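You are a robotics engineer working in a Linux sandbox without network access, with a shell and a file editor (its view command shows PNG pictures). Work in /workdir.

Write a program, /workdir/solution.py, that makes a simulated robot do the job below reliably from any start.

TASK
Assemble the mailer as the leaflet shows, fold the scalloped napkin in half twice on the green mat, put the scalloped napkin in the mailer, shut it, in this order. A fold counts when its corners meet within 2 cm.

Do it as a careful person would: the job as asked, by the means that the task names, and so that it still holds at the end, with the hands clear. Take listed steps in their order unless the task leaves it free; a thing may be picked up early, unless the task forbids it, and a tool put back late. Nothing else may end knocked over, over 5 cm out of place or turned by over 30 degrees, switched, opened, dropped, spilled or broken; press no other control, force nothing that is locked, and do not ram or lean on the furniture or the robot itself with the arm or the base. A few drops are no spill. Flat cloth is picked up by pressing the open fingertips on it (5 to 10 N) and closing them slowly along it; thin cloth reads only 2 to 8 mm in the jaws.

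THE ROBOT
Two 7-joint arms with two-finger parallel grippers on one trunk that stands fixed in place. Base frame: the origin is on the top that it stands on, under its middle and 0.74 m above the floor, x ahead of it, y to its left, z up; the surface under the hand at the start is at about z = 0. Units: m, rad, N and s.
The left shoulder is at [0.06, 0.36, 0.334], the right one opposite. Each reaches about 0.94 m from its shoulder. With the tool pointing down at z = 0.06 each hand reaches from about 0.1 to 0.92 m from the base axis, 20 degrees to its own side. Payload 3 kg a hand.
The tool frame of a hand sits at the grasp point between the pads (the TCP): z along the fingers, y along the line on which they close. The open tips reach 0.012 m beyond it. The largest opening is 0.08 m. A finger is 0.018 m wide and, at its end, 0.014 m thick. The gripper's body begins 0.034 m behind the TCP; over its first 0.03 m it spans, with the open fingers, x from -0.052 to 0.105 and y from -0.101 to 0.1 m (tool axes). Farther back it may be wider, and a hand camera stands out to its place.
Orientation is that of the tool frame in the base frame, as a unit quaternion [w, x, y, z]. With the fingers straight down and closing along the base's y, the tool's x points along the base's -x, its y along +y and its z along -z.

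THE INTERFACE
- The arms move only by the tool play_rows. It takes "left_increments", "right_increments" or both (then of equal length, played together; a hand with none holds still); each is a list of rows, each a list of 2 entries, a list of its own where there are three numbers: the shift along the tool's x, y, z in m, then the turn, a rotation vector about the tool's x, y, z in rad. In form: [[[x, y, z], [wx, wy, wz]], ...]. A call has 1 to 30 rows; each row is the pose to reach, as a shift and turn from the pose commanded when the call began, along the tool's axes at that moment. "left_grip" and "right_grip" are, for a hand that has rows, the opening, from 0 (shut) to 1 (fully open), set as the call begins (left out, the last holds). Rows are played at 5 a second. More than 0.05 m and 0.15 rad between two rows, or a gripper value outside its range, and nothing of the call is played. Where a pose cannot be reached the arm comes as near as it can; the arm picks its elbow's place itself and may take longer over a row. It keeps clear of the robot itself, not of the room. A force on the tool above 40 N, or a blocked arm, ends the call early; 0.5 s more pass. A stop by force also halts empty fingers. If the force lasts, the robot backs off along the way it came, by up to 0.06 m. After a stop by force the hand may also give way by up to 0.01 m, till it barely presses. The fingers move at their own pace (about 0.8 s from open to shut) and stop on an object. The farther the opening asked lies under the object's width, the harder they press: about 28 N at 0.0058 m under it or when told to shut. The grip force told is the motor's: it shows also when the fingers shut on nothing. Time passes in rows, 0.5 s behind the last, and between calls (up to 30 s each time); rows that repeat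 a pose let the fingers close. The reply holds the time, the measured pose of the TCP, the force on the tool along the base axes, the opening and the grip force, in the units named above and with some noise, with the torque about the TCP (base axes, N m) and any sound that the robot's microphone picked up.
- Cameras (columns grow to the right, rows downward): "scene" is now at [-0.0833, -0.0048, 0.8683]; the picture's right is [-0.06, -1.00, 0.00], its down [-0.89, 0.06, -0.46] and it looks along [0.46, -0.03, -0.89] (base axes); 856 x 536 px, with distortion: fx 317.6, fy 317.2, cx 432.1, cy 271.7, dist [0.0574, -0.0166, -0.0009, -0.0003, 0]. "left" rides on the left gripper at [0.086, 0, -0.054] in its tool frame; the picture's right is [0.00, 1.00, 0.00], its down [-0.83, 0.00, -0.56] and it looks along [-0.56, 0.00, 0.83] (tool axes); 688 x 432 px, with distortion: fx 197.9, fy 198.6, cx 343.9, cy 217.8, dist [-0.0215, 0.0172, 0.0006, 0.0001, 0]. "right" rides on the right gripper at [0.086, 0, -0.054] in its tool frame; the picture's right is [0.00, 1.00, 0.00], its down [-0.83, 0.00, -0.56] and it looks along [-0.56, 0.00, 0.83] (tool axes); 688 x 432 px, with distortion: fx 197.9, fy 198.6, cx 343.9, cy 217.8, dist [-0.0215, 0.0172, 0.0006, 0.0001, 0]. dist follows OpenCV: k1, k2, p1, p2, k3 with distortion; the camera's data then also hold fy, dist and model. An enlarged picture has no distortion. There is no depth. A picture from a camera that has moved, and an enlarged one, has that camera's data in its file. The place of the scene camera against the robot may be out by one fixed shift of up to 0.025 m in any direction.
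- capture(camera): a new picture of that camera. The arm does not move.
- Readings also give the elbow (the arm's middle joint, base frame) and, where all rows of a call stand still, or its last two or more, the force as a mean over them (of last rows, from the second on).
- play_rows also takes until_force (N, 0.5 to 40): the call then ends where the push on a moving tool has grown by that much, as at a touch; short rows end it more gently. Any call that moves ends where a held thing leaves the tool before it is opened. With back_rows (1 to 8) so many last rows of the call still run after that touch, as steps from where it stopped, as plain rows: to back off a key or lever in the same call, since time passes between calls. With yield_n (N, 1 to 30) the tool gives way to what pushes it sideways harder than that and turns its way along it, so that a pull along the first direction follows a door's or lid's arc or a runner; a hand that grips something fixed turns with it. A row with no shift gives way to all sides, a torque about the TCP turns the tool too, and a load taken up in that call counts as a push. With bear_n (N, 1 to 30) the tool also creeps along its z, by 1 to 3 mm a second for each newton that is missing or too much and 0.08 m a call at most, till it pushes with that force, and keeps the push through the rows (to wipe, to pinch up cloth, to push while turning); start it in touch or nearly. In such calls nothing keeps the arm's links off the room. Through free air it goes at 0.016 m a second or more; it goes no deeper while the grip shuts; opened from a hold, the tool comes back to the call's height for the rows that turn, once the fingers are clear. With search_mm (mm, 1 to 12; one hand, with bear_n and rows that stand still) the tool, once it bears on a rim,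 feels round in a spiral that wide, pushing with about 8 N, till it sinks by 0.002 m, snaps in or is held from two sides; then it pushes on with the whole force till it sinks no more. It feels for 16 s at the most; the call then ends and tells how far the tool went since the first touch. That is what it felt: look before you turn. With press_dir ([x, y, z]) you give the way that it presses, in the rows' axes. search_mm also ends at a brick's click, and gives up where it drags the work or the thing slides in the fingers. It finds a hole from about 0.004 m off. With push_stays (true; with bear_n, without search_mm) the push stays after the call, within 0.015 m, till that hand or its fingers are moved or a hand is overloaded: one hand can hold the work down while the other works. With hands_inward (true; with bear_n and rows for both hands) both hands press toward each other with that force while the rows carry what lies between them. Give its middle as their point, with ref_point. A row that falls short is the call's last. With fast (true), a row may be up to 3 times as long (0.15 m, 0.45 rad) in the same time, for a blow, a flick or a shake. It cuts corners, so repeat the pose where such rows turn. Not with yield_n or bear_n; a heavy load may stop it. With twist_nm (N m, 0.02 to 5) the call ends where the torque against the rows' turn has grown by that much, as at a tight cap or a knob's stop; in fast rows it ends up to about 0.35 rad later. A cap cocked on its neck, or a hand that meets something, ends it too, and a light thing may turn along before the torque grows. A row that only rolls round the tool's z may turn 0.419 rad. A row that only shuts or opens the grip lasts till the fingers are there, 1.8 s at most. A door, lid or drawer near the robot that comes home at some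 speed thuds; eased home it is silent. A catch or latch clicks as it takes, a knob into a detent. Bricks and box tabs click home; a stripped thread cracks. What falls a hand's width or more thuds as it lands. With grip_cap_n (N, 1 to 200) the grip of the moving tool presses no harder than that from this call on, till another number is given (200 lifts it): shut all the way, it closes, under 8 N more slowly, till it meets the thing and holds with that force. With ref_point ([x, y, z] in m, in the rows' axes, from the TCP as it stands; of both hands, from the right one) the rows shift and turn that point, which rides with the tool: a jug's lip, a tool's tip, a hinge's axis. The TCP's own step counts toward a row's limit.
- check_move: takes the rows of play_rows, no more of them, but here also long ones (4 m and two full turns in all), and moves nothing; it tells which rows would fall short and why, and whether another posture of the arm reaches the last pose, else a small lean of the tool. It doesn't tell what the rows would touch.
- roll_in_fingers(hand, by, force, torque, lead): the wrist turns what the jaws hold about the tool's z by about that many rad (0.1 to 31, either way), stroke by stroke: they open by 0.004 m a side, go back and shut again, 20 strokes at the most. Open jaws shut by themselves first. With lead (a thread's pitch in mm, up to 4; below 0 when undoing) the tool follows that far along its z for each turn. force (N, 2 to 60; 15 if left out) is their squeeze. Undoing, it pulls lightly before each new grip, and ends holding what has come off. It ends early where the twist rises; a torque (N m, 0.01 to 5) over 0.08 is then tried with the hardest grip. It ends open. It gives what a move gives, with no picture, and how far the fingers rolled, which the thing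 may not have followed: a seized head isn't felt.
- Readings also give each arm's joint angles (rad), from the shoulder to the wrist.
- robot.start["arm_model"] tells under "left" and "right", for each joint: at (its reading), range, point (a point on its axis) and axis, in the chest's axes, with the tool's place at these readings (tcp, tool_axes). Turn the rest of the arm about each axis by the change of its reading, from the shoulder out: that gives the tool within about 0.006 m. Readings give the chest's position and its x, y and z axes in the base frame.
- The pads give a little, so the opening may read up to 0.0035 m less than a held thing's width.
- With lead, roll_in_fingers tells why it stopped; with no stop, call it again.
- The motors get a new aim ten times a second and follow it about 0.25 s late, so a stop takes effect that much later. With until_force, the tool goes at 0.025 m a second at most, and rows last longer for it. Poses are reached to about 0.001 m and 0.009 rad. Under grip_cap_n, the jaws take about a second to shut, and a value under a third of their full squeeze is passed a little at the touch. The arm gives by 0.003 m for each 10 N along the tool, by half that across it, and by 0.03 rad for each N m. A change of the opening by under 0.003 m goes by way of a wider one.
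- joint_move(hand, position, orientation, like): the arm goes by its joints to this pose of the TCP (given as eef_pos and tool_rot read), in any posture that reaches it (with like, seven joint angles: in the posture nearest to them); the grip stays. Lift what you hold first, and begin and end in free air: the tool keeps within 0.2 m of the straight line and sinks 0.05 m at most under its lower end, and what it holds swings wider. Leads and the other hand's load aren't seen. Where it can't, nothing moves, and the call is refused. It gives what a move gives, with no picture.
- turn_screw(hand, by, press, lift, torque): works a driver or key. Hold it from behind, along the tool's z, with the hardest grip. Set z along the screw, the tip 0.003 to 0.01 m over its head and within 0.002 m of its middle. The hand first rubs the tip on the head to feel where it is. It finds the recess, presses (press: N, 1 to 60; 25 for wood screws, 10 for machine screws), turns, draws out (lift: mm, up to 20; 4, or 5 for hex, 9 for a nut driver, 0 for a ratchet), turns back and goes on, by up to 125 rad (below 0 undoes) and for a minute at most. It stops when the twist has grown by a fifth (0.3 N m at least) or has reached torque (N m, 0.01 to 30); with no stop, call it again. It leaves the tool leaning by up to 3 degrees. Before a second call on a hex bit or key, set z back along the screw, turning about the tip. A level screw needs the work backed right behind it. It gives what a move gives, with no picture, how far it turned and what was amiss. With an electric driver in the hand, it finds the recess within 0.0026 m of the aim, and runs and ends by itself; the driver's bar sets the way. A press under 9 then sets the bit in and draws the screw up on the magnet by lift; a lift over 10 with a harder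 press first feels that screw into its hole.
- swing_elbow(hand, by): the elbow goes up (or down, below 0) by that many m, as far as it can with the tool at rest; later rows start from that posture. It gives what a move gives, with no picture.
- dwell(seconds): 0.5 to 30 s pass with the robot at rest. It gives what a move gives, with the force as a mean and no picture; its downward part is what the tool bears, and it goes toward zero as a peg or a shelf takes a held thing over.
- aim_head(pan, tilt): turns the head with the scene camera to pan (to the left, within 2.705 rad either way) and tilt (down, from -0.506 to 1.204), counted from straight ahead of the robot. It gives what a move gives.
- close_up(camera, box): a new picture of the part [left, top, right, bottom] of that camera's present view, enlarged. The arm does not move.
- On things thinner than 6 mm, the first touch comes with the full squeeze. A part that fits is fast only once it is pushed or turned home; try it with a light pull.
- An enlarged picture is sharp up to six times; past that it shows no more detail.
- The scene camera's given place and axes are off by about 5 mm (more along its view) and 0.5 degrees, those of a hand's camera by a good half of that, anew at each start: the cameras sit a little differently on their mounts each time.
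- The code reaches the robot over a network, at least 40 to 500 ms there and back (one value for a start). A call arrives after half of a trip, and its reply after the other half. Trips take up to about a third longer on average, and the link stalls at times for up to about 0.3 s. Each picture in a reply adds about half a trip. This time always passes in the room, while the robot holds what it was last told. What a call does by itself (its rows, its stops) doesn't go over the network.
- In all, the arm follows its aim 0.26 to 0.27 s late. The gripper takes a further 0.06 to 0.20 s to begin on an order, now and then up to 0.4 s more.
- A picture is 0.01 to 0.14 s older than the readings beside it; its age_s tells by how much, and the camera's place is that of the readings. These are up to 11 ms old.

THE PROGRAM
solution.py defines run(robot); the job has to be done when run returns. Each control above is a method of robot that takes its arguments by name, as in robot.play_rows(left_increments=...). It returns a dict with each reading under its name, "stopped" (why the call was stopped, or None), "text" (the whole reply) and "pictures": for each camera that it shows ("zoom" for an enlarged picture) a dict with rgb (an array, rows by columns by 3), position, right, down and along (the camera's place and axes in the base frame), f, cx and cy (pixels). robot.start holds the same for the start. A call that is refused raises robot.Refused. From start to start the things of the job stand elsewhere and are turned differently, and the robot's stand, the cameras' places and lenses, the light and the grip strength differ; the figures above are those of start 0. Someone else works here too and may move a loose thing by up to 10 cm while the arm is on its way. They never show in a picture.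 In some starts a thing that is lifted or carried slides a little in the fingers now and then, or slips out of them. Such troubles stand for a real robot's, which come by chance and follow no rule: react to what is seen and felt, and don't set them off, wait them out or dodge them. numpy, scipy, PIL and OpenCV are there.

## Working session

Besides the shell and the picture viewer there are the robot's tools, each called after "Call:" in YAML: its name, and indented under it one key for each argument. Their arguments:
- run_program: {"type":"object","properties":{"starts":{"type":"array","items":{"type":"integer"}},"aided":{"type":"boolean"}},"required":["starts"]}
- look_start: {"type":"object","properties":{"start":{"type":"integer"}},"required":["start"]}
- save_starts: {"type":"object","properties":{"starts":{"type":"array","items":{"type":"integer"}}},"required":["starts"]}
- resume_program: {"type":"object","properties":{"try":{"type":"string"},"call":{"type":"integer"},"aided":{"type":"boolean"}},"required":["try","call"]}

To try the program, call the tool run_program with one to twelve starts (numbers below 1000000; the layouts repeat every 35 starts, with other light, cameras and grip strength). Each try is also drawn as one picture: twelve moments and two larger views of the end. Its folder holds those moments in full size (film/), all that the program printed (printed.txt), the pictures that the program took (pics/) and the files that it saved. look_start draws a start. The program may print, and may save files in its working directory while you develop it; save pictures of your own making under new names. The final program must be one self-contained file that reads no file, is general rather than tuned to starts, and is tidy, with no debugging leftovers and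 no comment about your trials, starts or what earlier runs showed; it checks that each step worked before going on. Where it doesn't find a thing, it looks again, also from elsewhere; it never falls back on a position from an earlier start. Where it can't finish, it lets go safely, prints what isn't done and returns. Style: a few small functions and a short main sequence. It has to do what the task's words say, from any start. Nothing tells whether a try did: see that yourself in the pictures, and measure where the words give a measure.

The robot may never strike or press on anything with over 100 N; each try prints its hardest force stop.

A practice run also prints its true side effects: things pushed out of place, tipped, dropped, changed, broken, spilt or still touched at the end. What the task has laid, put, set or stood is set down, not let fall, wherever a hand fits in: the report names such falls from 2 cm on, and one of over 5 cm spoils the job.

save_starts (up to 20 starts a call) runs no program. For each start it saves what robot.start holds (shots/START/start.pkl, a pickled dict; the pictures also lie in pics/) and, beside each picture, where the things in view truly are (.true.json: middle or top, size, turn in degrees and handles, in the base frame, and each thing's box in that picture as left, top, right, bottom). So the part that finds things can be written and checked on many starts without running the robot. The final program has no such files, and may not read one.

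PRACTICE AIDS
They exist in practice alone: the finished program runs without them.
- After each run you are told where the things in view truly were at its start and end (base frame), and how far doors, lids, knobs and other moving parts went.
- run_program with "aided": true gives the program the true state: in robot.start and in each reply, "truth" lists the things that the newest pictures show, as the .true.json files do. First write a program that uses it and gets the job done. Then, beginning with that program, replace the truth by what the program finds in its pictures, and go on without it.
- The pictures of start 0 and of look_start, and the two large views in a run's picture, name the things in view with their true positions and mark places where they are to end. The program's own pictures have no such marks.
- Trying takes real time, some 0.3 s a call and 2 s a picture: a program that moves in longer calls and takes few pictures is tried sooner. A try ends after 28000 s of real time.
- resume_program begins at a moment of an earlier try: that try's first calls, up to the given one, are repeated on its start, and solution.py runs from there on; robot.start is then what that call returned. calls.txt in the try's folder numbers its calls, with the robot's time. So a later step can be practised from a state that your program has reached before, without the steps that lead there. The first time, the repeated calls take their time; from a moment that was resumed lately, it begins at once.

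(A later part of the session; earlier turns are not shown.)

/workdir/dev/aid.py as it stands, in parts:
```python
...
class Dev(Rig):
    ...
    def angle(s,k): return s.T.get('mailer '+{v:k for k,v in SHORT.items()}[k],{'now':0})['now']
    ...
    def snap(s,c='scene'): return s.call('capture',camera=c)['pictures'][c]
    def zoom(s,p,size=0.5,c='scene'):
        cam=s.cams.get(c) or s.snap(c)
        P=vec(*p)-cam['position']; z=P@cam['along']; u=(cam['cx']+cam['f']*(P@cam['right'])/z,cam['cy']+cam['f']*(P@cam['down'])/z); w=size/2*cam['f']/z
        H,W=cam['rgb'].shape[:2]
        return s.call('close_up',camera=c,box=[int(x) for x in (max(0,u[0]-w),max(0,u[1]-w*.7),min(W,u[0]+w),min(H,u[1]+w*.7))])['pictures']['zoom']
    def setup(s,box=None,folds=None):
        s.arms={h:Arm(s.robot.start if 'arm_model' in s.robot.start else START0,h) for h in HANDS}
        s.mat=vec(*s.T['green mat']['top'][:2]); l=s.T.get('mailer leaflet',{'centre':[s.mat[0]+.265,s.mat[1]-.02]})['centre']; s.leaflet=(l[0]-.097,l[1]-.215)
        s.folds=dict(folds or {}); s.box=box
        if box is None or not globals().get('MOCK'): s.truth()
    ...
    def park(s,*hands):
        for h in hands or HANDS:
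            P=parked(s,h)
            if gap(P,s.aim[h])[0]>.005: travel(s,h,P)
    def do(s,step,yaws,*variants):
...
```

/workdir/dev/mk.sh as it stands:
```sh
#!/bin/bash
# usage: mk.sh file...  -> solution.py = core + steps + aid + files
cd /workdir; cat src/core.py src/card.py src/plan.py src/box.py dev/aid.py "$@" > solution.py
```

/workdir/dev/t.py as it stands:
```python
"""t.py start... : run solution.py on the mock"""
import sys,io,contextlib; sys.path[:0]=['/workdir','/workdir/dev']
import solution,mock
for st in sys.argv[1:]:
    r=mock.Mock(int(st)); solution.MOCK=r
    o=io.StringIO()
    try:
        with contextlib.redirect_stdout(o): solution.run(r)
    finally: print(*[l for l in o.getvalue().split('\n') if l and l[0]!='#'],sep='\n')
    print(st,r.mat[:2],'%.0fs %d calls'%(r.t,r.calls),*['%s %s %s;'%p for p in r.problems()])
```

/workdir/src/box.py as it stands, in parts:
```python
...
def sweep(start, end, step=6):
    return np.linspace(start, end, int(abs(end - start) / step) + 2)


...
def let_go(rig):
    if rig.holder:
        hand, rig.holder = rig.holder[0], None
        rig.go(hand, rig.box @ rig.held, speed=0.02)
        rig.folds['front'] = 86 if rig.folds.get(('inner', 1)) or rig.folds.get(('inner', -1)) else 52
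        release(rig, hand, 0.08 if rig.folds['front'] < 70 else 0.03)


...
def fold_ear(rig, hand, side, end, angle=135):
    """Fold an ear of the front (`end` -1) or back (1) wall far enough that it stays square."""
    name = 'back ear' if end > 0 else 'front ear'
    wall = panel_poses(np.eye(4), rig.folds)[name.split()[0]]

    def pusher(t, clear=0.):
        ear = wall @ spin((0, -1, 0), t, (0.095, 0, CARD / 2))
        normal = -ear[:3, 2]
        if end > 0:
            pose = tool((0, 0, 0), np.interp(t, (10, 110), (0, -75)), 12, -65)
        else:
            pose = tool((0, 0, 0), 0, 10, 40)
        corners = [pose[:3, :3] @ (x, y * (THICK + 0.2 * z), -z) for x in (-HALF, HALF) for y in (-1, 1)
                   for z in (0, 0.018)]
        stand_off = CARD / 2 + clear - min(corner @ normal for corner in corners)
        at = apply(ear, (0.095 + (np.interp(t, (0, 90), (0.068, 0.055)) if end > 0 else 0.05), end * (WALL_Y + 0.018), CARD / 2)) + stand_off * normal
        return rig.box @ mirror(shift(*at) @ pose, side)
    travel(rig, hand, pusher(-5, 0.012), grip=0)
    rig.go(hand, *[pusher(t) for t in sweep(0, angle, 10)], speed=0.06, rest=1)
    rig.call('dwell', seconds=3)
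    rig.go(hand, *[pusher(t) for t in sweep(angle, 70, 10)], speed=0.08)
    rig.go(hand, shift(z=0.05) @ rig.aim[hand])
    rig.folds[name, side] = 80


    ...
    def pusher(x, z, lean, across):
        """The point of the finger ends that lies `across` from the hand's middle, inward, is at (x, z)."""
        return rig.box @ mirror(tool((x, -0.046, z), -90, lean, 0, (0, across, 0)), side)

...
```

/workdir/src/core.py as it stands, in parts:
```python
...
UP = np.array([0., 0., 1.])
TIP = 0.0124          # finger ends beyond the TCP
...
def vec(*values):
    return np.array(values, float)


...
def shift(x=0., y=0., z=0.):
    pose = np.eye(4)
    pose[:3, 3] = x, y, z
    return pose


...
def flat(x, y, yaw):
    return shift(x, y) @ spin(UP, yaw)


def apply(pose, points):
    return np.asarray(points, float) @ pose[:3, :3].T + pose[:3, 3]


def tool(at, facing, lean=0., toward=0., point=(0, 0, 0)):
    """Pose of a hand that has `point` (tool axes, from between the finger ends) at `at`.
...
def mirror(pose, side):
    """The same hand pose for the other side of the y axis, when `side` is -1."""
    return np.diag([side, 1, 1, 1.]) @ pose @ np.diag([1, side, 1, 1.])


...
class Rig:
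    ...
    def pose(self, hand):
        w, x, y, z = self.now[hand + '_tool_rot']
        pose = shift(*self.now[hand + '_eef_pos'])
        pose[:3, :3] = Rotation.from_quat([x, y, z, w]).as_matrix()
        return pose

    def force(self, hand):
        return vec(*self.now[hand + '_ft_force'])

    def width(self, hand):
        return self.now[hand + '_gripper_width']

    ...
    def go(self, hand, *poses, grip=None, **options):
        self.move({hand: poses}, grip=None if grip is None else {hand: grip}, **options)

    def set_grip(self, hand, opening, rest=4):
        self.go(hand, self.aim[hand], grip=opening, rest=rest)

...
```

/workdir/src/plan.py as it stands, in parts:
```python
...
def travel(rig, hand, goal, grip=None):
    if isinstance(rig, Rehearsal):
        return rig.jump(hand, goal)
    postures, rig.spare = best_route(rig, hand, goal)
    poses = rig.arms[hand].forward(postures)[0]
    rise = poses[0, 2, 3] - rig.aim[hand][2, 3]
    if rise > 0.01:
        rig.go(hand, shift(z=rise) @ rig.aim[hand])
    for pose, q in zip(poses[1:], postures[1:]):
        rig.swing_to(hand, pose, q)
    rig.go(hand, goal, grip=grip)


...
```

```bash
cd /workdir; cut -c1-210 runs/039_start12/printed.txt | head -80
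```

```text
== fold_ears ('right', 1) spare [-0.017  0.04 ] ('right', 1) [([0.52, -0.29], 240)]
#1 222s jm l dq 0.01 
#2 224s travel:10 M=(486,-174,2,161,0) F=50 B=75 lid=10
#3 226s travel:7
#4 230s jm r dq 0.09 
#5 232s travel:10 R[0,0,0] w80
#6 234s take_fron:9
#7 236s take_fron:11 M=(486,-175,2,161,0) R[-1,0,1] w60
#8 237s take_fron:12 M=(483,-188,2,163,0) R[0,0,0] w30
#9 240s take_fron:13 M=(485,-172,2,161,0) F=90 B=71 R[-1,0,8] w3
#10 245s slide_box:2 M=(520,-291,2,-120,0) B=68 lid=8 R[-2,4,11] w3
#11 246s let_go:3 R[-2,3,10] w3
#12 249s release:1 M=(532,-297,2,-118,0) F=51 R[0,0,0] w80
#13 251s release:2
#14 254s jm r dq 0.01 
#15 256s jm r dq 0.01 
#16 258s travel:10 R[-1,-1,0] w80
#17 260s travel:7
#18 263s jm l dq 0.03 
#19 264s travel:10 L[-1,0,0] w80
#20 266s take_fron:9
#21 268s take_fron:11 M=(534,-298,2,-118,0) L[0,0,0] w60
#22 270s take_fron:12 M=(544,-305,2,-120,0) L[0,-1,0] w30
#23 272s take_fron:13 M=(534,-296,2,-118,0) F=89 L[0,-1,4] w3
#24 273s hold_fron:2 M=(535,-296,2,-118,0) L[-2,4,11] w3
#25 276s jm r dq 0.01 
#26 279s travel:10 L[-2,2,12] w3 R[0,-1,0] w0
#27 283s fold_ear:18 rfe=138 L[0,1,11] w3
#28 287s fold_ear:19 L[0,3,11] w3
#29 290s fold_ear:20 rfe=80 L[-2,2,12] w3
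#30 291s fold_ear:21 L[-1,2,11] w3
#31 293s travel:7 L[0,1,11] w3
#32 294s jm r dq 0.07 
#33 296s travel:10 B=52 rbe=-2 rw=-8 L[0,1,12] w3 R[3,-2,10] w0
     route spare right 0.003 [ 0.5716 -0.4999  0.0199]
#34 301s fold_ear:18 B=75 rbe=131 rw=-2 L[-1,1,11] w3
#35 305s fold_ear:19 L[-1,2,11] w3
#36 307s fold_ear:20 B=73 rbe=75 L[-1,2,12] w3
#37 309s fold_ear:21 L[0,0,10] w3
== fold_ears ('left', -1) spare [-0.0435  0.04  ] ('left', -1) [([0.46, -0.38], 260)]
#38 313s travel:7 L[-1,2,10] w3
#39 315s jm r dq 0.01 
#40 317s travel:10 L[-1,1,11] w3
#41 321s slide_box:2 M=(461,-377,2,-100,0) L[-1,2,8] w3
#42 322s let_go:3 L[0,1,5] w3
#43 325s release:1 M=(471,-380,2,-101,0) F=51 B=71 L[-1,0,-1] w80
#44 327s release:2
#45 331s jm l dq 0.01 
#46 332s travel:10
#47 336s jm r dq 0.01 
#48 338s travel:10 R[0,0,0] w80
#49 340s take_fron:9
#50 341s take_fron:11 M=(472,-380,2,-101,0) R[0,0,0] w60
#51 343s take_fron:12 M=(484,-381,2,-99,0) R[-1,0,0] w30
#52 345s take_fron:13 M=(472,-382,2,-101,0) F=89 B=68 R[1,0,4] w3
#53 347s hold_fron:2 M=(472,-383,2,-101,0) R[-1,1,18] w3
#54 349s travel:7 R[-1,2,16] w2
#55 352s jm l dq 0.00 
#56 354s travel:10 lfe=2 L[1,1,2] w42
     !! stopped in row 1 (left hand): the force on the tool passed its limit at 44 N (the readings are from after the stop); the commanded pose is now the measured one
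#57 356s travel:10 M=(472,-384,2,-101,0) L[0,0,6] w61 R[0,0,2] w3
     !! stopped in row 6 (left hand): the force on the tool passed its limit at 44 N (the readings are from after the stop); the commanded pose is now the measured one
#58 357s travel:10 M=(473,-384,2,-101,0) L[0,-2,14] w61 R[0,0,5] w3
#59 360s travel:10 lfe=-1 L[-1,1,-1] w61 R[-2,0,1] w3
     !! stopped in row 6 (left hand): the force on the tool passed its limit at 44 N (the readings are from after the stop); the commanded pose is now the measured one
Traceback (most recent call last):
  File "solution.py", line 805, in run
    r.do(fold_ears,(250,320),('left',-1))
    ~~~~^^^^^^^^^^^^^^^^^^^^^^^^^^^^^^^^^
  File "solution.py", line 793, in do
    way(s)
    ~~~^^^
  File "solution.py", line 786, in <lambda>
    ways=[functools.partial(lambda v,r:step(r,*v),v) for v in variants]
                                       ~~~~^^^^^^
  File "solution.py", line 691, in fold_ears
```

View /workdir/runs/039_start12/film.png

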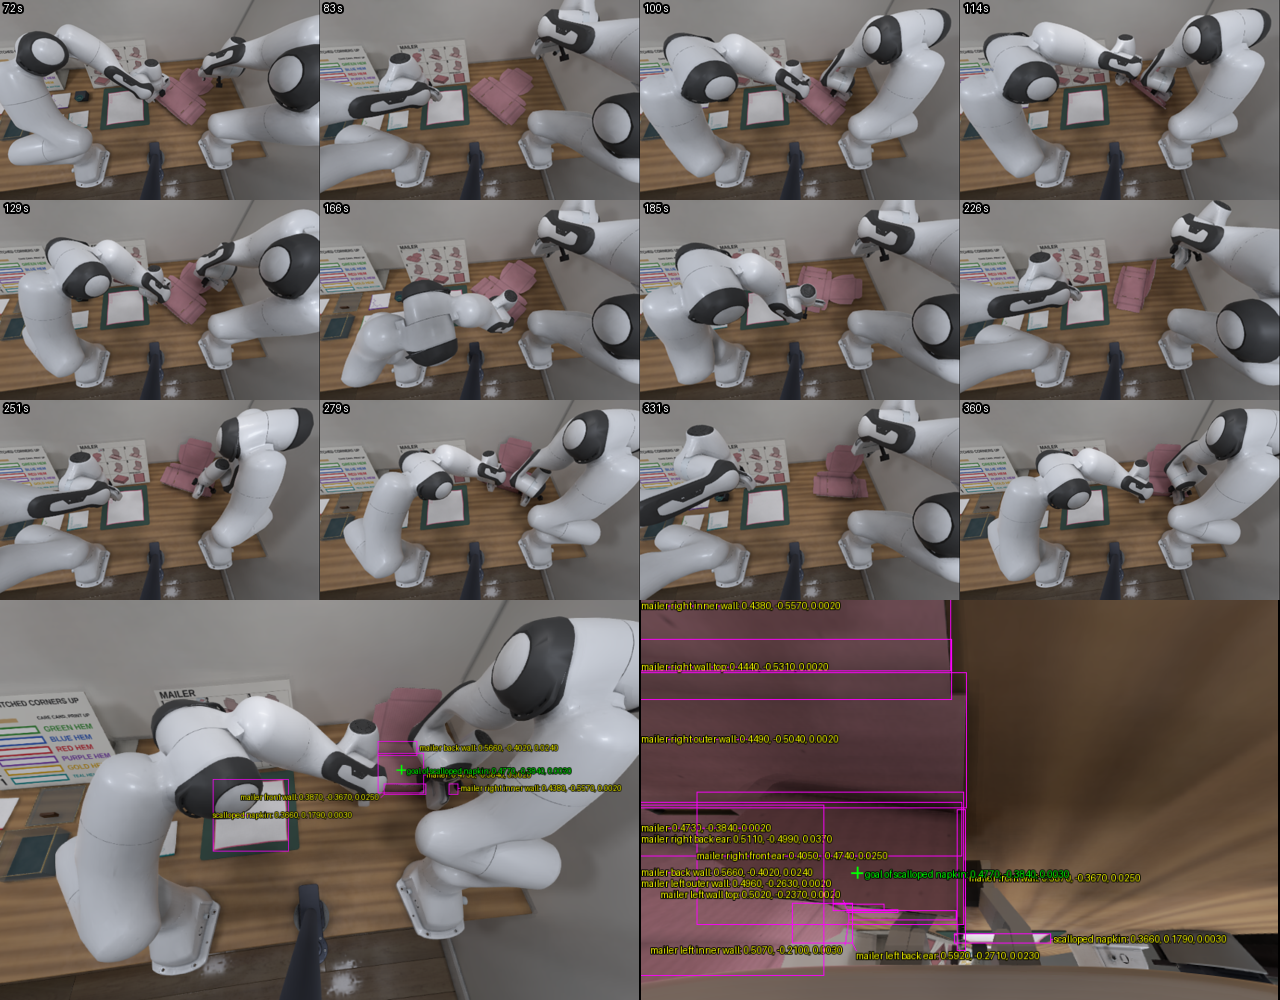

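```bash
cd /workdir; python - <<'E'
s=open('src/plan.py').read()
s=s.replace('''    rise = poses[0, 2, 3] - rig.aim[hand][2, 3]
    if rise > 0.01:
        rig.go(hand, shift(z=rise) @ rig.aim[hand])
''','''    rise = max(0., poses[0, 2, 3] - rig.aim[hand][2, 3])
    if rise > 0.01 or grip is not None and abs(grip - rig.width(hand)) > 0.005:
        rig.go(hand, shift(z=rise) @ rig.aim[hand], grip=grip)
''')
open('src/plan.py','w').write(s)
s=open('src/box.py').read()
s=s.replace('''    travel(rig, hand, pusher(-5, 0.012), grip=0)
    rig.go(hand, *[pusher(t) for t in sweep(0, angle, 10)]''','''    start = pusher(-3, 0.008)
    travel(rig, hand, shift(*0.025 * side * (end > 0) * rig.box[:3, 0]) @ start, grip=0)
    rig.go(hand, start, *[pusher(t) for t in sweep(0, angle, 10)]''')
open('src/box.py','w').write(s)
E
cat > dev/f3.py <<'E'
def run(robot):
    r=Dev(robot); r.setup(flat(.471,-.38,259),{'front':51,'back':71,'lid':8,('front ear',1):80,('back ear',1):75})
    r.do(fold_ears,(250,320),('left',-1))
    r.zoom(r.box[:3,3]+UP*0.05,0.5)
    r.do(close_side,(250,320),('left',-1))
    r.zoom(r.box[:3,3]+UP*0.05,0.5)
    r.do(close_side,(230,310),('right',1))
    let_go(r); r.park(); r.zoom(r.box[:3,3]+UP*0.05,0.5)
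E
dev/mk.sh dev/f3.py; python dev/t.py 12
```

```text
== fold_ears ('left', -1) spare [0.0296 0.04  ] ('left', -1) [([0.46, -0.38], 270)]
== close_side ('left', -1) spare [0.0118 0.0249] ('right', 1) [([0.55, -0.23], 280)]
== close_side ('right', 1) spare [0.0322] None []
12 [0.37 0.18] 192s 93 calls let_go:3 arms wrist/bulge 0.018; release:1 arms wrist/bulge 0.018; release:2 arms wrist/bulge 0.016; travel:10 l joint4 0.048; fold_ear:19 arms body/body 0.013; fold_ear:21 arms body/body 0.013; close_side:26 arms wrist/bulge 0.006; close_side:27 arms wrist/bulge 0.009; close_side:28 arms wrist/bulge 0.012; close_side:29 arms wrist/bulge 0.013; close_side:30 arms wrist/bulge 0.018;
```

Call:
resume_program:
  try: "039_start12"
  call: 131
  aided: true

```text
start 12: the program crashed; ended at 327 s after 0 calls; force stops 0; side effects: none; picture: runs/040_start12/film.png
truly, at the start (base frame, m): mailer middle [0.408, -0.252, 0.002], turned 174.0 degrees; scalloped napkin middle [0.366, 0.179, 0.003], its own corners [[0.237, 0.301, 0.004], [0.243, 0.056, 0.004], [0.49, 0.061, 0.004], [0.484, 0.305, 0.004]], 100% lying open; green mat top [0.37, 0.18, 0.003], turned -90.0 degrees; mailer inside top [0.408, -0.256, 0.003], turned 174.0 degrees; mailer leaflet middle [0.639, 0.206, 0.133], turned -88.0 degrees; mailer left outer wall middle [0.53, -0.265, 0.002], turned to 0.0 degrees (shut 90.0, open 0.0); mailer back wall middle [0.396, -0.362, 0.002], turned to -0.0 degrees (shut 90.0, open 0.0); mailer left wall top middle [0.557, -0.269, 0.002], turned to 0.0 degrees (shut 90.0, open 0.0); mailer front wall middle [0.421, -0.142, 0.002], turned to 0.0 degrees (shut 90.0, open 0.0); mailer left back ear middle [0.529, -0.375, 0.002], turned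 to 0.0 degrees (shut 90.0, open 0.0); mailer left inner wall middle [0.584, -0.271, 0.002], turned to 0.0 degrees (shut 90.0, open 0.0); mailer left front ear middle [0.553, -0.158, 0.002], turned to -0.0 degrees (shut 90.0, open 0.0); mailer right outer wall middle [0.287, -0.238, 0.002], turned to 0.0 degrees (shut 90.0, open 0.0); mailer right wall top middle [0.259, -0.235, 0.002], turned to 0.0 degrees (shut 90.0, open 0.0); mailer right back ear middle [0.263, -0.346, 0.002], turned to 0.0 degrees (shut 90.0, open 0.0); mailer right front ear middle [0.287, -0.128, 0.002], turned to -0.0 degrees (shut 90.0, open 0.0)
truly, at the end (base frame, m): mailer middle [0.471, -0.38, 0.002], turned -101.0 degrees; scalloped napkin middle [0.366, 0.179, 0.003], its own corners [[0.237, 0.301, 0.004], [0.243, 0.056, 0.004], [0.49, 0.061, 0.004], [0.484, 0.305, 0.004]], 100% lying open; mailer inside top [0.474, -0.381, 0.003], turned -101.0 degrees; mailer left front ear middle [0.398, -0.229, 0.019], turned to -0.0 degrees (shut 90.0, open 0.0); mailer front wall middle [0.371, -0.36, 0.02], turned to 51.0 degrees (shut 90.0, open 0.0); mailer left outer wall middle [0.494, -0.26, 0.002], turned to 0.1 degrees (shut 90.0, open 0.0); mailer left wall top middle [0.5, -0.233, 0.002], turned to -0.0 degrees (shut 90.0, open 0.0); mailer left inner wall middle [0.505, -0.206, 0.002], turned to 0.0 degrees (shut 90.0, open 0.0); mailer right front ear middle [0.381, -0.466, 0.043], turned to 79.4 degrees (shut 90.0, open 0.0); mailer left back ear middle [0.589, -0.267, 0.023], turned to 0.0 degrees (shut 90.0, open 0.0); mailer back wall middle [0.563, -0.398, 0.024], turned to 70.8 degrees (shut 90.0, open 0.0); mailer tuck flap middle [0.609, -0.407, 0.233], turned to 0.3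 degrees (shut 90.0, open 0.0); mailer left lid wing middle [0.609, -0.301, 0.135], turned to 1.4 degrees (shut 90.0, open 0.0); mailer right outer wall middle [0.447, -0.5, 0.002], turned to 0.1 degrees (shut 90.0, open 0.0); mailer lid middle [0.588, -0.403, 0.13], turned to 7.5 degrees (shut 90.0, open 0.0); mailer right back ear middle [0.507, -0.494, 0.035], turned to 75.0 degrees (shut 90.0, open 0.0)
truly, parts that move: mailer left outer wall turns from 90 (shut) to 0 (open) degrees: 0 at the start, 0 to 0.1 on the way, 0.1 at the end; mailer back wall turns from 90 (shut) to 0 (open) degrees: -0 at the start, -0 to 75.4 on the way, 70.8 at the end; mailer left wall top turns from 90 (shut) to 0 (open) degrees: 0 at the start, 0 to 0 on the way, -0 at the end; mailer front wall turns from 90 (shut) to 0 (open) degrees: 0 at the start, 0 to 89.7 on the way, 51 at the end; mailer left back ear turns from 90 (shut) to 0 (open) degrees: 0 at the start, 0 to 0 on the way, 0 at the end; mailer left inner wall turns from 90 (shut) to 0 (open) degrees: 0 at the start, 0 to 0 on the way, 0 at the end; mailer left front ear turns from 90 (shut) to 0 (open) degrees: -0 at the start, -0 to -0 on the way, -0 at the end; mailer right outer wall turns from 90 (shut) to 0 (open) degrees: 0 at the start, -0.1 to 0.5 on the way, 0.1 at the end
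Traceback (most recent call last):
  File "solution.py", line 804, in run
    r=Dev(robot); r.setup(flat(.471,-.38,259),{'front':51,'back':71,'lid':8,('front ear',1):80,('back ear',1):75})
                  ~~~~~~~^^^^^^^^^^^^^^^^^^^^^^^^^^^^^^^^^^^^^^^^^^^^^^^^^^^^^^^^^^^^^^^^^^^^^^^^^^^^^^^^^^^^^^^^^
  File "solution.py", line 775, in setup
    s.mat=vec(*s.T['green mat']['top'][:2]); l=s.T.get('mailer leaflet',{'centre':[s.mat[0]+.265,s.mat[1]-.02]})['centre']; s.leaflet=(l[0]-.097,l[1]-.215)
               ~~~^^^^^^^^^^^^^
KeyError: 'green mat'
```

```bash
cd /workdir; cut -c1-210 runs/040_start12/printed.txt | head -90
```

```text
Traceback (most recent call last):
  File "solution.py", line 804, in run
    r=Dev(robot); r.setup(flat(.471,-.38,259),{'front':51,'back':71,'lid':8,('front ear',1):80,('back ear',1):75})
                  ~~~~~~~^^^^^^^^^^^^^^^^^^^^^^^^^^^^^^^^^^^^^^^^^^^^^^^^^^^^^^^^^^^^^^^^^^^^^^^^^^^^^^^^^^^^^^^^^
  File "solution.py", line 775, in setup
    s.mat=vec(*s.T['green mat']['top'][:2]); l=s.T.get('mailer leaflet',{'centre':[s.mat[0]+.265,s.mat[1]-.02]})['centre']; s.leaflet=(l[0]-.097,l[1]-.215)
               ~~~^^^^^^^^^^^^^
KeyError: 'green mat'
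```

```bash
cd /workdir; python - <<'E'
s=open('dev/aid.py').read()
s=s.replace("        s.mat=vec(*s.T['green mat']['top'][:2]); l=","        if 'green mat' not in s.T or 'mailer leaflet' not in s.T: s.snap()\n        s.mat=vec(*s.T.get('green mat',{'top':(.37,.18)})['top'][:2]); l=")
open('dev/aid.py','w').write(s)
E
cat > dev/p.sh <<'E'
#!/bin/bash
# p.sh [first-line]  newest log
cd /workdir; d=$(ls -d runs/* | sort | tail -1); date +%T; echo $d; grep -v ' jm [lr] dq 0.0' $d/printed.txt | grep -v 'travel:[0-9]* *\(\([LR]\[[-0-9,]*\] w[0-9]* *\)*\)$' | tail -n +${1:-1} | cut -c1-200 | head -${2:-90}
E
dev/mk.sh dev/f3.py
```

```text
(no output)
```

Call:
resume_program:
  try: "039_start12"
  call: 131
  aided: true

```text
start 12: the program ran to its end; ended at 556 s after 103 calls; force stops 2, the hardest at 42 N; side effects: none; picture: runs/041_start12/film.png
truly, at the start (base frame, m): mailer middle [0.408, -0.252, 0.002], turned 174.0 degrees; scalloped napkin middle [0.366, 0.179, 0.003], its own corners [[0.237, 0.301, 0.004], [0.243, 0.056, 0.004], [0.49, 0.061, 0.004], [0.484, 0.305, 0.004]], 100% lying open; green mat top [0.37, 0.18, 0.003], turned -90.0 degrees; mailer inside top [0.408, -0.256, 0.003], turned 174.0 degrees; mailer leaflet middle [0.639, 0.206, 0.133], turned -88.0 degrees; mailer left outer wall middle [0.53, -0.265, 0.002], turned to 0.0 degrees (shut 90.0, open 0.0); mailer back wall middle [0.396, -0.362, 0.002], turned to -0.0 degrees (shut 90.0, open 0.0); mailer left wall top middle [0.557, -0.269, 0.002], turned to 0.0 degrees (shut 90.0, open 0.0); mailer front wall middle [0.421, -0.142, 0.002], turned to 0.0 degrees (shut 90.0, open 0.0); mailer left back ear middle [0.529, -0.375, 0.002], turned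 to 0.0 degrees (shut 90.0, open 0.0); mailer left inner wall middle [0.584, -0.271, 0.002], turned to 0.0 degrees (shut 90.0, open 0.0); mailer left front ear middle [0.553, -0.158, 0.002], turned to -0.0 degrees (shut 90.0, open 0.0); mailer right outer wall middle [0.287, -0.238, 0.002], turned to 0.0 degrees (shut 90.0, open 0.0); mailer right wall top middle [0.259, -0.235, 0.002], turned to 0.0 degrees (shut 90.0, open 0.0); mailer right back ear middle [0.263, -0.346, 0.002], turned to 0.0 degrees (shut 90.0, open 0.0); mailer right front ear middle [0.287, -0.128, 0.002], turned to -0.0 degrees (shut 90.0, open 0.0)
truly, at the end (base frame, m): mailer middle [0.601, -0.232, 0.002], turned -91.0 degrees; scalloped napkin middle [0.366, 0.179, 0.003], its own corners [[0.237, 0.301, 0.004], [0.243, 0.056, 0.004], [0.49, 0.061, 0.004], [0.484, 0.305, 0.004]], 100% lying open; green mat top [0.37, 0.18, 0.003], turned -90.0 degrees; mailer inside top [0.605, -0.232, 0.003], turned -91.0 degrees; mailer leaflet middle [0.639, 0.206, 0.133], turned -88.0 degrees; mailer right front ear middle [0.506, -0.325, 0.046], turned to 90.5 degrees (shut 90.0, open 0.0); teal hemmed napkin middle [0.294, 0.486, 0.002], its own corners [[0.229, 0.543, 0.001], [0.228, 0.538, 0.002], [0.233, 0.539, 0.003], [0.234, 0.541, 0.003]], 27% lying open; seal block middle [0.465, 0.475, 0.025], turned -90.0 degrees; mailer right lid wing middle [0.717, -0.339, 0.136], turned to -1.2 degrees (shut 90.0, open 0.0); mailer tuck flap middle [0.736, -0.235, 0.234], turned to 0.2 degrees (shut 90.0, open 0.0); mailer right inner wall middle [0.598, -0.409, 0.002], turned to 0.3 degrees (shut 90.0, open 0.0); mailer right wall top middle [0.598, -0.382, 0.002], turned to 0.5 degrees (shut 90.0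, open 0.0); mailer front wall middle [0.492, -0.23, 0.01], turned to 21.9 degrees (shut 90.0, open 0.0); mailer right outer wall middle [0.599, -0.355, 0.002], turned to 0.4 degrees (shut 90.0, open 0.0); mailer right back ear middle [0.657, -0.339, 0.035], turned to 74.1 degrees (shut 90.0, open 0.0); mailer lid middle [0.718, -0.234, 0.131], turned to 8.5 degrees (shut 90.0, open 0.0)
truly, parts that move: mailer left outer wall turns from 90 (shut) to 0 (open) degrees: 0 at the start, 0 to 90.8 on the way, 40.1 at the end; mailer back wall turns from 90 (shut) to 0 (open) degrees: -0 at the start, -0 to 86.2 on the way, 71.4 at the end; mailer left wall top turns from 90 (shut) to 0 (open) degrees: 0 at the start, 0 to 99.4 on the way, 47.1 at the end; mailer front wall turns from 90 (shut) to 0 (open) degrees: 0 at the start, 0 to 89.7 on the way, 21.9 at the end; mailer left back ear turns from 90 (shut) to 0 (open) degrees: 0 at the start, 0 to 128.5 on the way, 73.3 at the end; mailer left inner wall turns from 90 (shut) to 0 (open) degrees: 0 at the start, 0 to 71.9 on the way, 34.7 at the end; mailer left front ear turns from 90 (shut) to 0 (open) degrees: -0 at the start, -0 to 134 on the way, 80.7 at the end; mailer right outer wall turns from 90 (shut) to 0 (open) degrees: 0 at the start, 0 to 5.9 on the way, 0.4 at the end
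78 lo=51 lt=56 li=42 R[-1,1,11] w3
#61 470s slide_box:2 M=(552,-233,2,-90,0) R[1,-1,2] w3
#62 471s let_go:3 M=(551,-232,2,-90,0) R[0,0,3] w3
#63 474s release:1 M=(559,-231,2,-89,0) F=58 B=74 lfe=90 lbe=75 lo=48 lt=52 li=38 R[0,1,0] w30
#64 475s release:2 M=(561,-234,2,-88,0) F=56 ro=0 R[2,0,0] w30
#65 478s travel:7
#66 481s jm r dq 0.01 
#67 482s travel:10
#68 484s travel:7 L[0,0,0] w50
#69 488s jm l dq 0.04 
#70 489s travel:10 L[1,0,0] w50
#71 491s take_fron:9 M=(569,-235,2,-87,0) F=45 lt=50 li=36 L[-1,1,2] w50
     !! stopped in row 3 (left hand): the force on the tool passed its limit at 41 N (the readings are from after the stop); the commanded pose is now the measured one
#72 492s take_fron:9 M=(569,-235,2,-88,0) lo=46 L[1,-1,10] w50
#73 494s take_fron:9 M=(568,-236,2,-88,0) L[-2,1,5] w51
     !! stopped in row 2 (left hand): the force on the tool passed its limit at 42 N (the readings are from after the stop); the commanded pose is now the measured one
#74 495s take_fron:9 M=(569,-235,2,-88,0) F=38 lfe=86 lo=42 L[0,-1,1] w51
#75 496s take_fron:9 M=(576,-236,11,-90,6) F=23 lfe=81 lo=39 lt=48 L[0,2,2] w51
#76 499s take_fron:13 M=(599,-239,10,-91,6) F=21 B=72 lfe=79 L[1,0,2] w0
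#77 500s hold_fron:2 M=(600,-238,13,-90,7) F=19 lo=37 L[0,-1,3] w0
#78 502s travel:7 M=(600,-238,13,-90,8) L[0,0,3] w0 R[-1,0,0] w0
#79 505s jm r dq 0.00 
#80 506s travel:10 M=(601,-237,12,-90,7) F=17 L[0,1,3] w0 R[-1,0,0] w0
#81 509s close_sid:19 M=(600,-234,2,-90,0) F=20 lfe=74 lbe=73 lo=34 L[0,0,2] w0
#82 511s close_sid:20 M=(600,-234,2,-91,0)
#83 514s close_sid:21 M=(602,-234,8,-90,4) F=14 lfe=79 lo=39 L[-2,0,2] w0
#84 518s close_sid:22
#85 520s close_sid:23 M=(602,-234,7,-90,4) rfe=87 L[0,1,1] w0 R[0,0,0] w36
#86 523s close_sid:24 M=(602,-234,7,-90,3) rfe=118 L[0,0,2] w0
#87 526s close_sid:25 M=(602,-234,5,-90,3) rfe=136
#88 527s close_sid:26 M=(602,-234,4,-90,2) F=12 rfe=150 L[0,0,2] w0
#89 529s close_sid:27 rfe=145
#90 530s close_sid:28 M=(602,-234,4,-90,1) rfe=139 L[0,0,3] w0 R[0,1,1] w22
#91 532s close_sid:29 M=(602,-234,3,-90,1) rfe=153 L[0,1,2] w0 R[1,0,2] w22
#92 535s close_sid:30 rfe=135 L[0,-1,3] w0 R[-1,0,1] w0
#93 537s release:1 M=(602,-234,2,-90,0) F=10 rfe=156 R[-1,0,0] w30
#94 539s release:2 rfe=115
#95 540s let_go:3 F=15
#96 542s release:1 M=(602,-233,2,-90,0) F=20 L[0,0,0] w30
#97 544s release:2 M=(601,-233,2,-90,0)
#98 548s jm l dq 0.01 
#99 550s travel:10 M=(601,-232,2,-91,0) F=22 lfe=81
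#100 552s travel:7 rfe=90
#101 554s jm r dq 0.01 
#102 555s travel:10
```

```bash
cd /workdir; dev/p.sh
```

```text
16:14:05
runs/041_start12
== fold_ears ('left', -1) spare [0.0296 0.04  ] ('left', -1) [([0.46, -0.38], 280)]
#3 332s travel:10 M=(471,-380,2,-101,0) F=51 B=71 rfe=79 rbe=75 lid=8 L[0,0,0] w80
#4 334s take_fron:9
#5 335s take_fron:11 M=(472,-380,2,-101,0) L[0,0,-1] w60
#6 337s take_fron:12 M=(484,-383,2,-103,0) L[0,0,-1] w30
#7 339s take_fron:13 M=(473,-377,2,-101,0) F=89 B=69 L[1,-1,5] w3
#8 342s slide_box:2 M=(460,-377,2,-80,0) L[0,2,5] w3
#9 343s let_go:3 L[0,2,5] w3
#10 346s release:1 M=(469,-376,2,-82,0) F=51 L[0,0,1] w80
#11 348s release:2
#17 363s take_fron:9
#18 364s take_fron:11 M=(470,-376,2,-81,0) R[0,1,0] w60
#19 366s take_fron:12 M=(482,-373,2,-80,0) B=67 R[0,0,1] w30
#20 368s take_fron:13 M=(472,-379,2,-82,0) F=89 R[1,-2,5] w3
#21 370s hold_fron:2 R[-1,4,17] w3
#22 372s travel:7 M=(471,-379,2,-82,0) L[0,0,0] w0 R[-1,4,18] w3
#25 381s fold_ear:19 lfe=134 L[0,2,1] w0 R[0,2,17] w3
#26 385s fold_ear:20 M=(471,-380,2,-82,0) R[0,3,17] w3
#27 387s fold_ear:21 lfe=77 R[0,2,18] w3
#28 389s fold_ear:22 R[0,2,17] w3
#32 401s fold_ear:19 M=(472,-381,2,-83,0) B=72 lbe=128 L[0,0,-2] w0 R[0,0,18] w3
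#33 405s fold_ear:20 R[-1,1,17] w3
#34 407s fold_ear:21 lbe=74 R[-1,0,16] w3
#35 409s fold_ear:22 R[-1,0,18] w3
== close_side ('left', -1) spare [0.0117 0.0197] ('right', 1) [([0.55, -0.29], 280)]
#39 420s slide_box:2 M=(552,-294,2,-80,0) R[-2,-1,7] w3
#40 421s hold_fron:2 M=(552,-293,2,-80,0) R[-4,2,16] w3
#44 430s close_sid:19 M=(552,-294,19,-80,8) F=86 ro=6
#45 432s close_sid:20 M=(552,-301,9,-80,4) B=70 lo=8 lt=9 li=8 ro=2 L[0,8,1] w0 R[0,-8,0] w3
#46 435s close_sid:21 M=(553,-296,2,-80,0) F=89 lo=13 lt=12 li=11 L[1,5,1] w0 R[-3,-7,11] w3
#47 438s close_sid:22 M=(553,-295,2,-80,0) lfe=86 lo=42 lt=16 L[-1,2,0] w0 R[-2,-4,12] w3
#48 440s close_sid:23 M=(554,-295,2,-80,0) lfe=89 lbe=85 lo=79 lt=12 li=6 L[-1,1,2] w36 R[1,-4,12] w3
#49 444s close_sid:24 B=74 lfe=93 lbe=104 lo=91 lt=49 li=13 L[-1,5,2] w36 R[0,-3,10] w3
#50 446s close_sid:25 B=86 lfe=90 lbe=90 lt=96 li=9 L[-1,0,4] w36 R[0,-3,11] w3
#51 448s close_sid:26 lt=99 li=29 L[-1,-1,7] w36 R[0,-2,12] w2
#52 449s close_sid:27 M=(553,-293,2,-80,0) li=37 L[1,-4,3] w37 R[0,0,12] w3
#53 451s close_sid:28 li=49 L[0,-4,4] w22 R[0,2,13] w3
#54 452s close_sid:29 li=58 L[1,-9,11] w23 R[0,2,12] w3
#55 455s close_sid:30 lo=89 lt=90 li=72 L[-1,-6,12] w17 R[-1,2,12] w3
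#56 458s release:1 lo=87 lt=82 li=69 L[0,-1,2] w31 R[1,1,12] w3
#57 460s release:2 B=81 lfe=88 lbe=82 lo=56 lt=60 li=44 R[0,1,12] w3
== close_side ('right', 1) spare [-0.0278  0.0354] ('right', 1) [([0.55, -0.23], 270)]
#60 467s travel:10 B=78 lbe=78 lo=51 lt=56 li=42 R[-1,1,11] w3
#61 470s slide_box:2 M=(552,-233,2,-90,0) R[1,-1,2] w3
#62 471s let_go:3 M=(551,-232,2,-90,0) R[0,0,3] w3
#63 474s release:1 M=(559,-231,2,-89,0) F=58 B=74 lfe=90 lbe=75 lo=48 lt=52 li=38 R[0,1,0] w30
#64 475s release:2 M=(561,-234,2,-88,0) F=56 ro=0 R[2,0,0] w30
#71 491s take_fron:9 M=(569,-235,2,-87,0) F=45 lt=50 li=36 L[-1,1,2] w50
     !! stopped in row 3 (left hand): the force on the tool passed its limit at 41 N (the readings are from after the stop); the commanded pose is now the measured one
#72 492s take_fron:9 M=(569,-235,2,-88,0) lo=46 L[1,-1,10] w50
#73 494s take_fron:9 M=(568,-236,2,-88,0) L[-2,1,5] w51
     !! stopped in row 2 (left hand): the force on the tool passed its limit at 42 N (the readings are from after the stop); the commanded pose is now the measured one
#74 495s take_fron:9 M=(569,-235,2,-88,0) F=38 lfe=86 lo=42 L[0,-1,1] w51
#75 496s take_fron:9 M=(576,-236,11,-90,6) F=23 lfe=81 lo=39 lt=48 L[0,2,2] w51
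#76 499s take_fron:13 M=(599,-239,10,-91,6) F=21 B=72 lfe=79 L[1,0,2] w0
#77 500s hold_fron:2 M=(600,-238,13,-90,7) F=19 lo=37 L[0,-1,3] w0
#78 502s travel:7 M=(600,-238,13,-90,8) L[0,0,3] w0 R[-1,0,0] w0
#80 506s travel:10 M=(601,-237,12,-90,7) F=17 L[0,1,3] w0 R[-1,0,0] w0
#81 509s close_sid:19 M=(600,-234,2,-90,0) F=20 lfe=74 lbe=73 lo=34 L[0,0,2] w0
#82 511s close_sid:20 M=(600,-234,2,-91,0)
#83 514s close_sid:21 M=(602,-234,8,-90,4) F=14 lfe=79 lo=39 L[-2,0,2] w0
#84 518s close_sid:22
#85 520s close_sid:23 M=(602,-234,7,-90,4) rfe=87 L[0,1,1] w0 R[0,0,0] w36
#86 523s close_sid:24 M=(602,-234,7,-90,3) rfe=118 L[0,0,2] w0
#87 526s close_sid:25 M=(602,-234,5,-90,3) rfe=136
#88 527s close_sid:26 M=(602,-234,4,-90,2) F=12 rfe=150 L[0,0,2] w0
#89 529s close_sid:27 rfe=145
#90 530s close_sid:28 M=(602,-234,4,-90,1) rfe=139 L[0,0,3] w0 R[0,1,1] w22
#91 532s close_sid:29 M=(602,-234,3,-90,1) rfe=153 L[0,1,2] w0 R[1,0,2] w22
#92 535s close_sid:30 rfe=135 L[0,-1,3] w0 R[-1,0,1] w0
#93 537s release:1 M=(602,-234,2,-90,0) F=10 rfe=156 R[-1,0,0] w30
#94 539s release:2 rfe=115
#95 540s let_go:3 F=15
#96 542s release:1 M=(602,-233,2,-90,0) F=20 L[0,0,0] w30
#97 544s release:2 M=(601,-233,2,-90,0)
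#99 550s travel:10 M=(601,-232,2,-91,0) F=22 lfe=81
#100 552s travel:7 rfe=90
```

```bash
cd /workdir; grep -n " 44[6-9]\.\| 45[0-2]\." runs/041_start12/calls.txt
cat > dev/f4.py <<'E'
def run(robot):
    r=Dev(robot); r.setup(flat(.553,-.294,280),{'front':88}); side=-1; hand='left'
    def P(x,z,lean,across): return r.box@mirror(tool((x,-0.046,z),-90,lean,0,(0,across,0)),side)
    def st(tag):
        a=[r.angle(k) for k in('lo','lt','li')]; f=r.box[:3,:3].T@r.force(hand); p=apply(np.linalg.inv(r.box)@r.pose(hand),(0,0,TIP))
        print('   ',tag,np.round(a,1),'w %.1f'%(1000*r.width(hand)),'F',np.round(f,1),'g',r.now[hand+'_gripper_force'],'tip',np.round(p*1000,1)); return a[1]+a[2]>176
    r.verbose=False
    def tries():
        r.go(hand,P(.101,.036,0,-.018),speed=.02,rest=1); yield 'up'
        r.go(hand,P(.101,.036,0,-.012),speed=.02); r.go(hand,r.aim[hand],grip=.024,rest=1); yield 'w24'
        r.go(hand,P(.1,.036,0,-.006),speed=.02); r.set_grip(hand,0,5); yield 'pinch high'
        r.set_grip(hand,.026,2); r.go(hand,P(.1,.022,0,-.011),speed=.02,rest=1); yield 'mid open'
        r.go(hand,P(.1,.022,0,-.008),speed=.02); r.set_grip(hand,0,5); yield 'pinch mid'
        r.go(hand,P(.1,.025,0,-.008),speed=.01,rest=2); yield 'lift 3'
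        r.set_grip(hand,.03,2); r.go(hand,P(.1,.016,-10,-.012),speed=.02,rest=1); yield 'low open'
        r.go(hand,P(.1,.016,-10,-.009),speed=.02); r.set_grip(hand,0,5); yield 'pinch low leaning in'
        for l in(-5,0,6):
            r.go(hand,P(.1,.016,l,-.007),rate=.1,rest=2); yield 'roll %d'%l
        r.go(hand,P(.1,.016,-6,-.007),P(.1,.016,6,-.007),P(.1,.016,-6,-.007),P(.1,.016,0,-.007),rate=.3,rest=2); yield 'wiggle'
    for tag in tries():
        if st(tag): break
    r.set_grip(hand,0,3); st('pinched')
    r.set_grip(hand,.03,3); st('open'); r.go(hand,P(.095,.07,0,0),speed=.05); st('above')
    r.zoom(r.box[:3,3]+UP*.03,.35)
E
dev/mk.sh dev/f4.py
```

```text
181:181 446.0 s play_rows
182:182 447.7 s play_rows
183:183 449.0 s play_rows
184:184 450.6 s play_rows
185:185 452.4 s play_rows
```

Call:
resume_program:
  try: "041_start12"
  call: 182
  aided: true

```text
start 12: the program ran to its end; ended at 472 s after 14 calls; force stops 0; side effects: post box front is still touched; picture: runs/042_start12/film.png
truly, at the start (base frame, m): mailer middle [0.408, -0.252, 0.002], turned 174.0 degrees; scalloped napkin middle [0.366, 0.179, 0.003], its own corners [[0.237, 0.301, 0.004], [0.243, 0.056, 0.004], [0.49, 0.061, 0.004], [0.484, 0.305, 0.004]], 100% lying open; green mat top [0.37, 0.18, 0.003], turned -90.0 degrees; mailer inside top [0.408, -0.256, 0.003], turned 174.0 degrees; mailer leaflet middle [0.639, 0.206, 0.133], turned -88.0 degrees; mailer left outer wall middle [0.53, -0.265, 0.002], turned to 0.0 degrees (shut 90.0, open 0.0); mailer back wall middle [0.396, -0.362, 0.002], turned to -0.0 degrees (shut 90.0, open 0.0); mailer left wall top middle [0.557, -0.269, 0.002], turned to 0.0 degrees (shut 90.0, open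 0.0); mailer front wall middle [0.421, -0.142, 0.002], turned to 0.0 degrees (shut 90.0, open 0.0); mailer left back ear middle [0.529, -0.375, 0.002], turned to 0.0 degrees (shut 90.0, open 0.0); mailer left inner wall middle [0.584, -0.271, 0.002], turned to 0.0 degrees (shut 90.0, open 0.0); mailer left front ear middle [0.553, -0.158, 0.002], turned to -0.0 degrees (shut 90.0, open 0.0); mailer right outer wall middle [0.287, -0.238, 0.002], turned to 0.0 degrees (shut 90.0, open 0.0); mailer right wall top middle [0.259, -0.235, 0.002], turned to 0.0 degrees (shut 90.0, open 0.0); mailer right back ear middle [0.263, -0.346, 0.002], turned to 0.0 degrees (shut 90.0, open 0.0); mailer right front ear middle [0.287, -0.128, 0.002], turned to -0.0 degrees (shut 90.0, open 0.0)
truly, at the end (base frame, m): mailer middle [0.554, -0.294, 0.002], turned -80.0 degrees; scalloped napkin middle [0.366, 0.179, 0.003], its own corners [[0.237, 0.301, 0.004], [0.243, 0.056, 0.004], [0.49, 0.061, 0.004], [0.484, 0.305, 0.004]], 100% lying open; green mat top [0.37, 0.18, 0.003], turned -90.0 degrees; mailer left front ear middle [0.49, -0.208, 0.025], turned to 89.7 degrees (shut 90.0, open 0.0); mailer right front ear middle [0.523, -0.403, 0.025], turned to 78.7 degrees (shut 90.0, open 0.0); mailer left wall top middle [0.537, -0.2, 0.05], turned to 78.5 degrees (shut 90.0, open 0.0); mailer front wall middle [0.468, -0.309, 0.025], turned to 88.8 degrees (shut 90.0, open 0.0); mailer left inner wall middle [0.538, -0.204, 0.027], turned to 100.4 degrees (shut 90.0, open 0.0); mailer left outer wall middle [0.537, -0.197, 0.026], turned to 89.5 degrees (shut 90.0, open 0.0); mailer right outer wall middle [0.575, -0.414, 0.002], turned to 0.9 degrees (shut 90.0, open 0.0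); mailer left back ear middle [0.586, -0.192, 0.028], turned to 89.6 degrees (shut 90.0, open 0.0); mailer right wall top middle [0.579, -0.441, 0.002], turned to 0.5 degrees (shut 90.0, open 0.0); mailer right inner wall middle [0.584, -0.468, 0.003], turned to 0.3 degrees (shut 90.0, open 0.0); mailer right back ear middle [0.622, -0.389, 0.028], turned to 74.2 degrees (shut 90.0, open 0.0); mailer left lid wing middle [0.62, -0.176, 0.14], turned to 1.2 degrees (shut 90.0, open 0.0); mailer lid middle [0.639, -0.279, 0.134], turned to 8.1 degrees (shut 90.0, open 0.0)
truly, parts that move: mailer left outer wall turns from 90 (shut) to 0 (open) degrees: 0 at the start, 0 to 90.8 on the way, 89.5 at the end; mailer back wall turns from 90 (shut) to 0 (open) degrees: -0 at the start, -0 to 86.2 on the way, 84.9 at the end; mailer left wall top turns from 90 (shut) to 0 (open) degrees: 0 at the start, 0 to 99.4 on the way, 78.5 at the end; mailer front wall turns from 90 (shut) to 0 (open) degrees: 0 at the start, 0 to 89.7 on the way, 88.8 at the end; mailer left back ear turns from 90 (shut) to 0 (open) degrees: 0 at the start, 0 to 128.5 on the way, 89.6 at the end; mailer left inner wall turns from 90 (shut) to 0 (open) degrees: 0 at the start, 0 to 106.2 on the way, 100.4 at the end; mailer left front ear turns from 90 (shut) to 0 (open) degrees: -0 at the start, -0 to 134 on the way, 89.7 at the end; mailer right outer wall turns from 90 (shut) to 0 (open) degrees: 0 at the start, 0 to 5.9 on the way, 0.9 at the end
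    up [90.5 98.5 25.5] w 36.3 F [ 1.9 -1.3  3.5] g 0.3 tip [-84.6 -47.4  32.7]
    w24 [90.  98.8 34.8] w 25.2 F [ 1.8 -0.5  4.2] g 5.6 tip [-89.2 -48.   33.8]
    pinch high [89.6 97.9 59.5] w 14.4 F [ 0.8 -1.   5.1] g 35.0 tip [-94.6 -47.4  34.6]
    mid open [88.6 98.  55.6] w 27.0 F [2.  0.5 2.8] g 1.4 tip [-90.5 -47.2  17.9]
    pinch mid [ 90.4  74.1 106.2] w 9.2 F [-4.8 -1.4  4.4] g 34.8 tip [-96.4 -46.3  18.1]
    pinched [ 90.3  74.2 106.1] w 9.1 F [-4.6 -1.4  6.1] g 35.1 tip [-96.3 -46.3  18.1]
    open [ 89.5  77.6 101.3] w 29.9 F [-0.4  0.1  0.7] g 0.1 tip [-96.6 -46.2  18.2]
    above [ 89.5  78.3 100.6] w 29.9 F [-0.6  0.5 -0.4] g 0.0 tip [-95.7 -47.   65.2]
```

```bash
cd /workdir; dev/p.sh
```

```text
16:26:48
runs/042_start12
    up [90.5 98.5 25.5] w 36.3 F [ 1.9 -1.3  3.5] g 0.3 tip [-84.6 -47.4  32.7]
    w24 [90.  98.8 34.8] w 25.2 F [ 1.8 -0.5  4.2] g 5.6 tip [-89.2 -48.   33.8]
    pinch high [89.6 97.9 59.5] w 14.4 F [ 0.8 -1.   5.1] g 35.0 tip [-94.6 -47.4  34.6]
    mid open [88.6 98.  55.6] w 27.0 F [2.  0.5 2.8] g 1.4 tip [-90.5 -47.2  17.9]
    pinch mid [ 90.4  74.1 106.2] w 9.2 F [-4.8 -1.4  4.4] g 34.8 tip [-96.4 -46.3  18.1]
    pinched [ 90.3  74.2 106.1] w 9.1 F [-4.6 -1.4  6.1] g 35.1 tip [-96.3 -46.3  18.1]
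    open [ 89.5  77.6 101.3] w 29.9 F [-0.4  0.1  0.7] g 0.1 tip [-96.6 -46.2  18.2]
    above [ 89.5  78.3 100.6] w 29.9 F [-0.6  0.5 -0.4] g 0.0 tip [-95.7 -47.   65.2]
```

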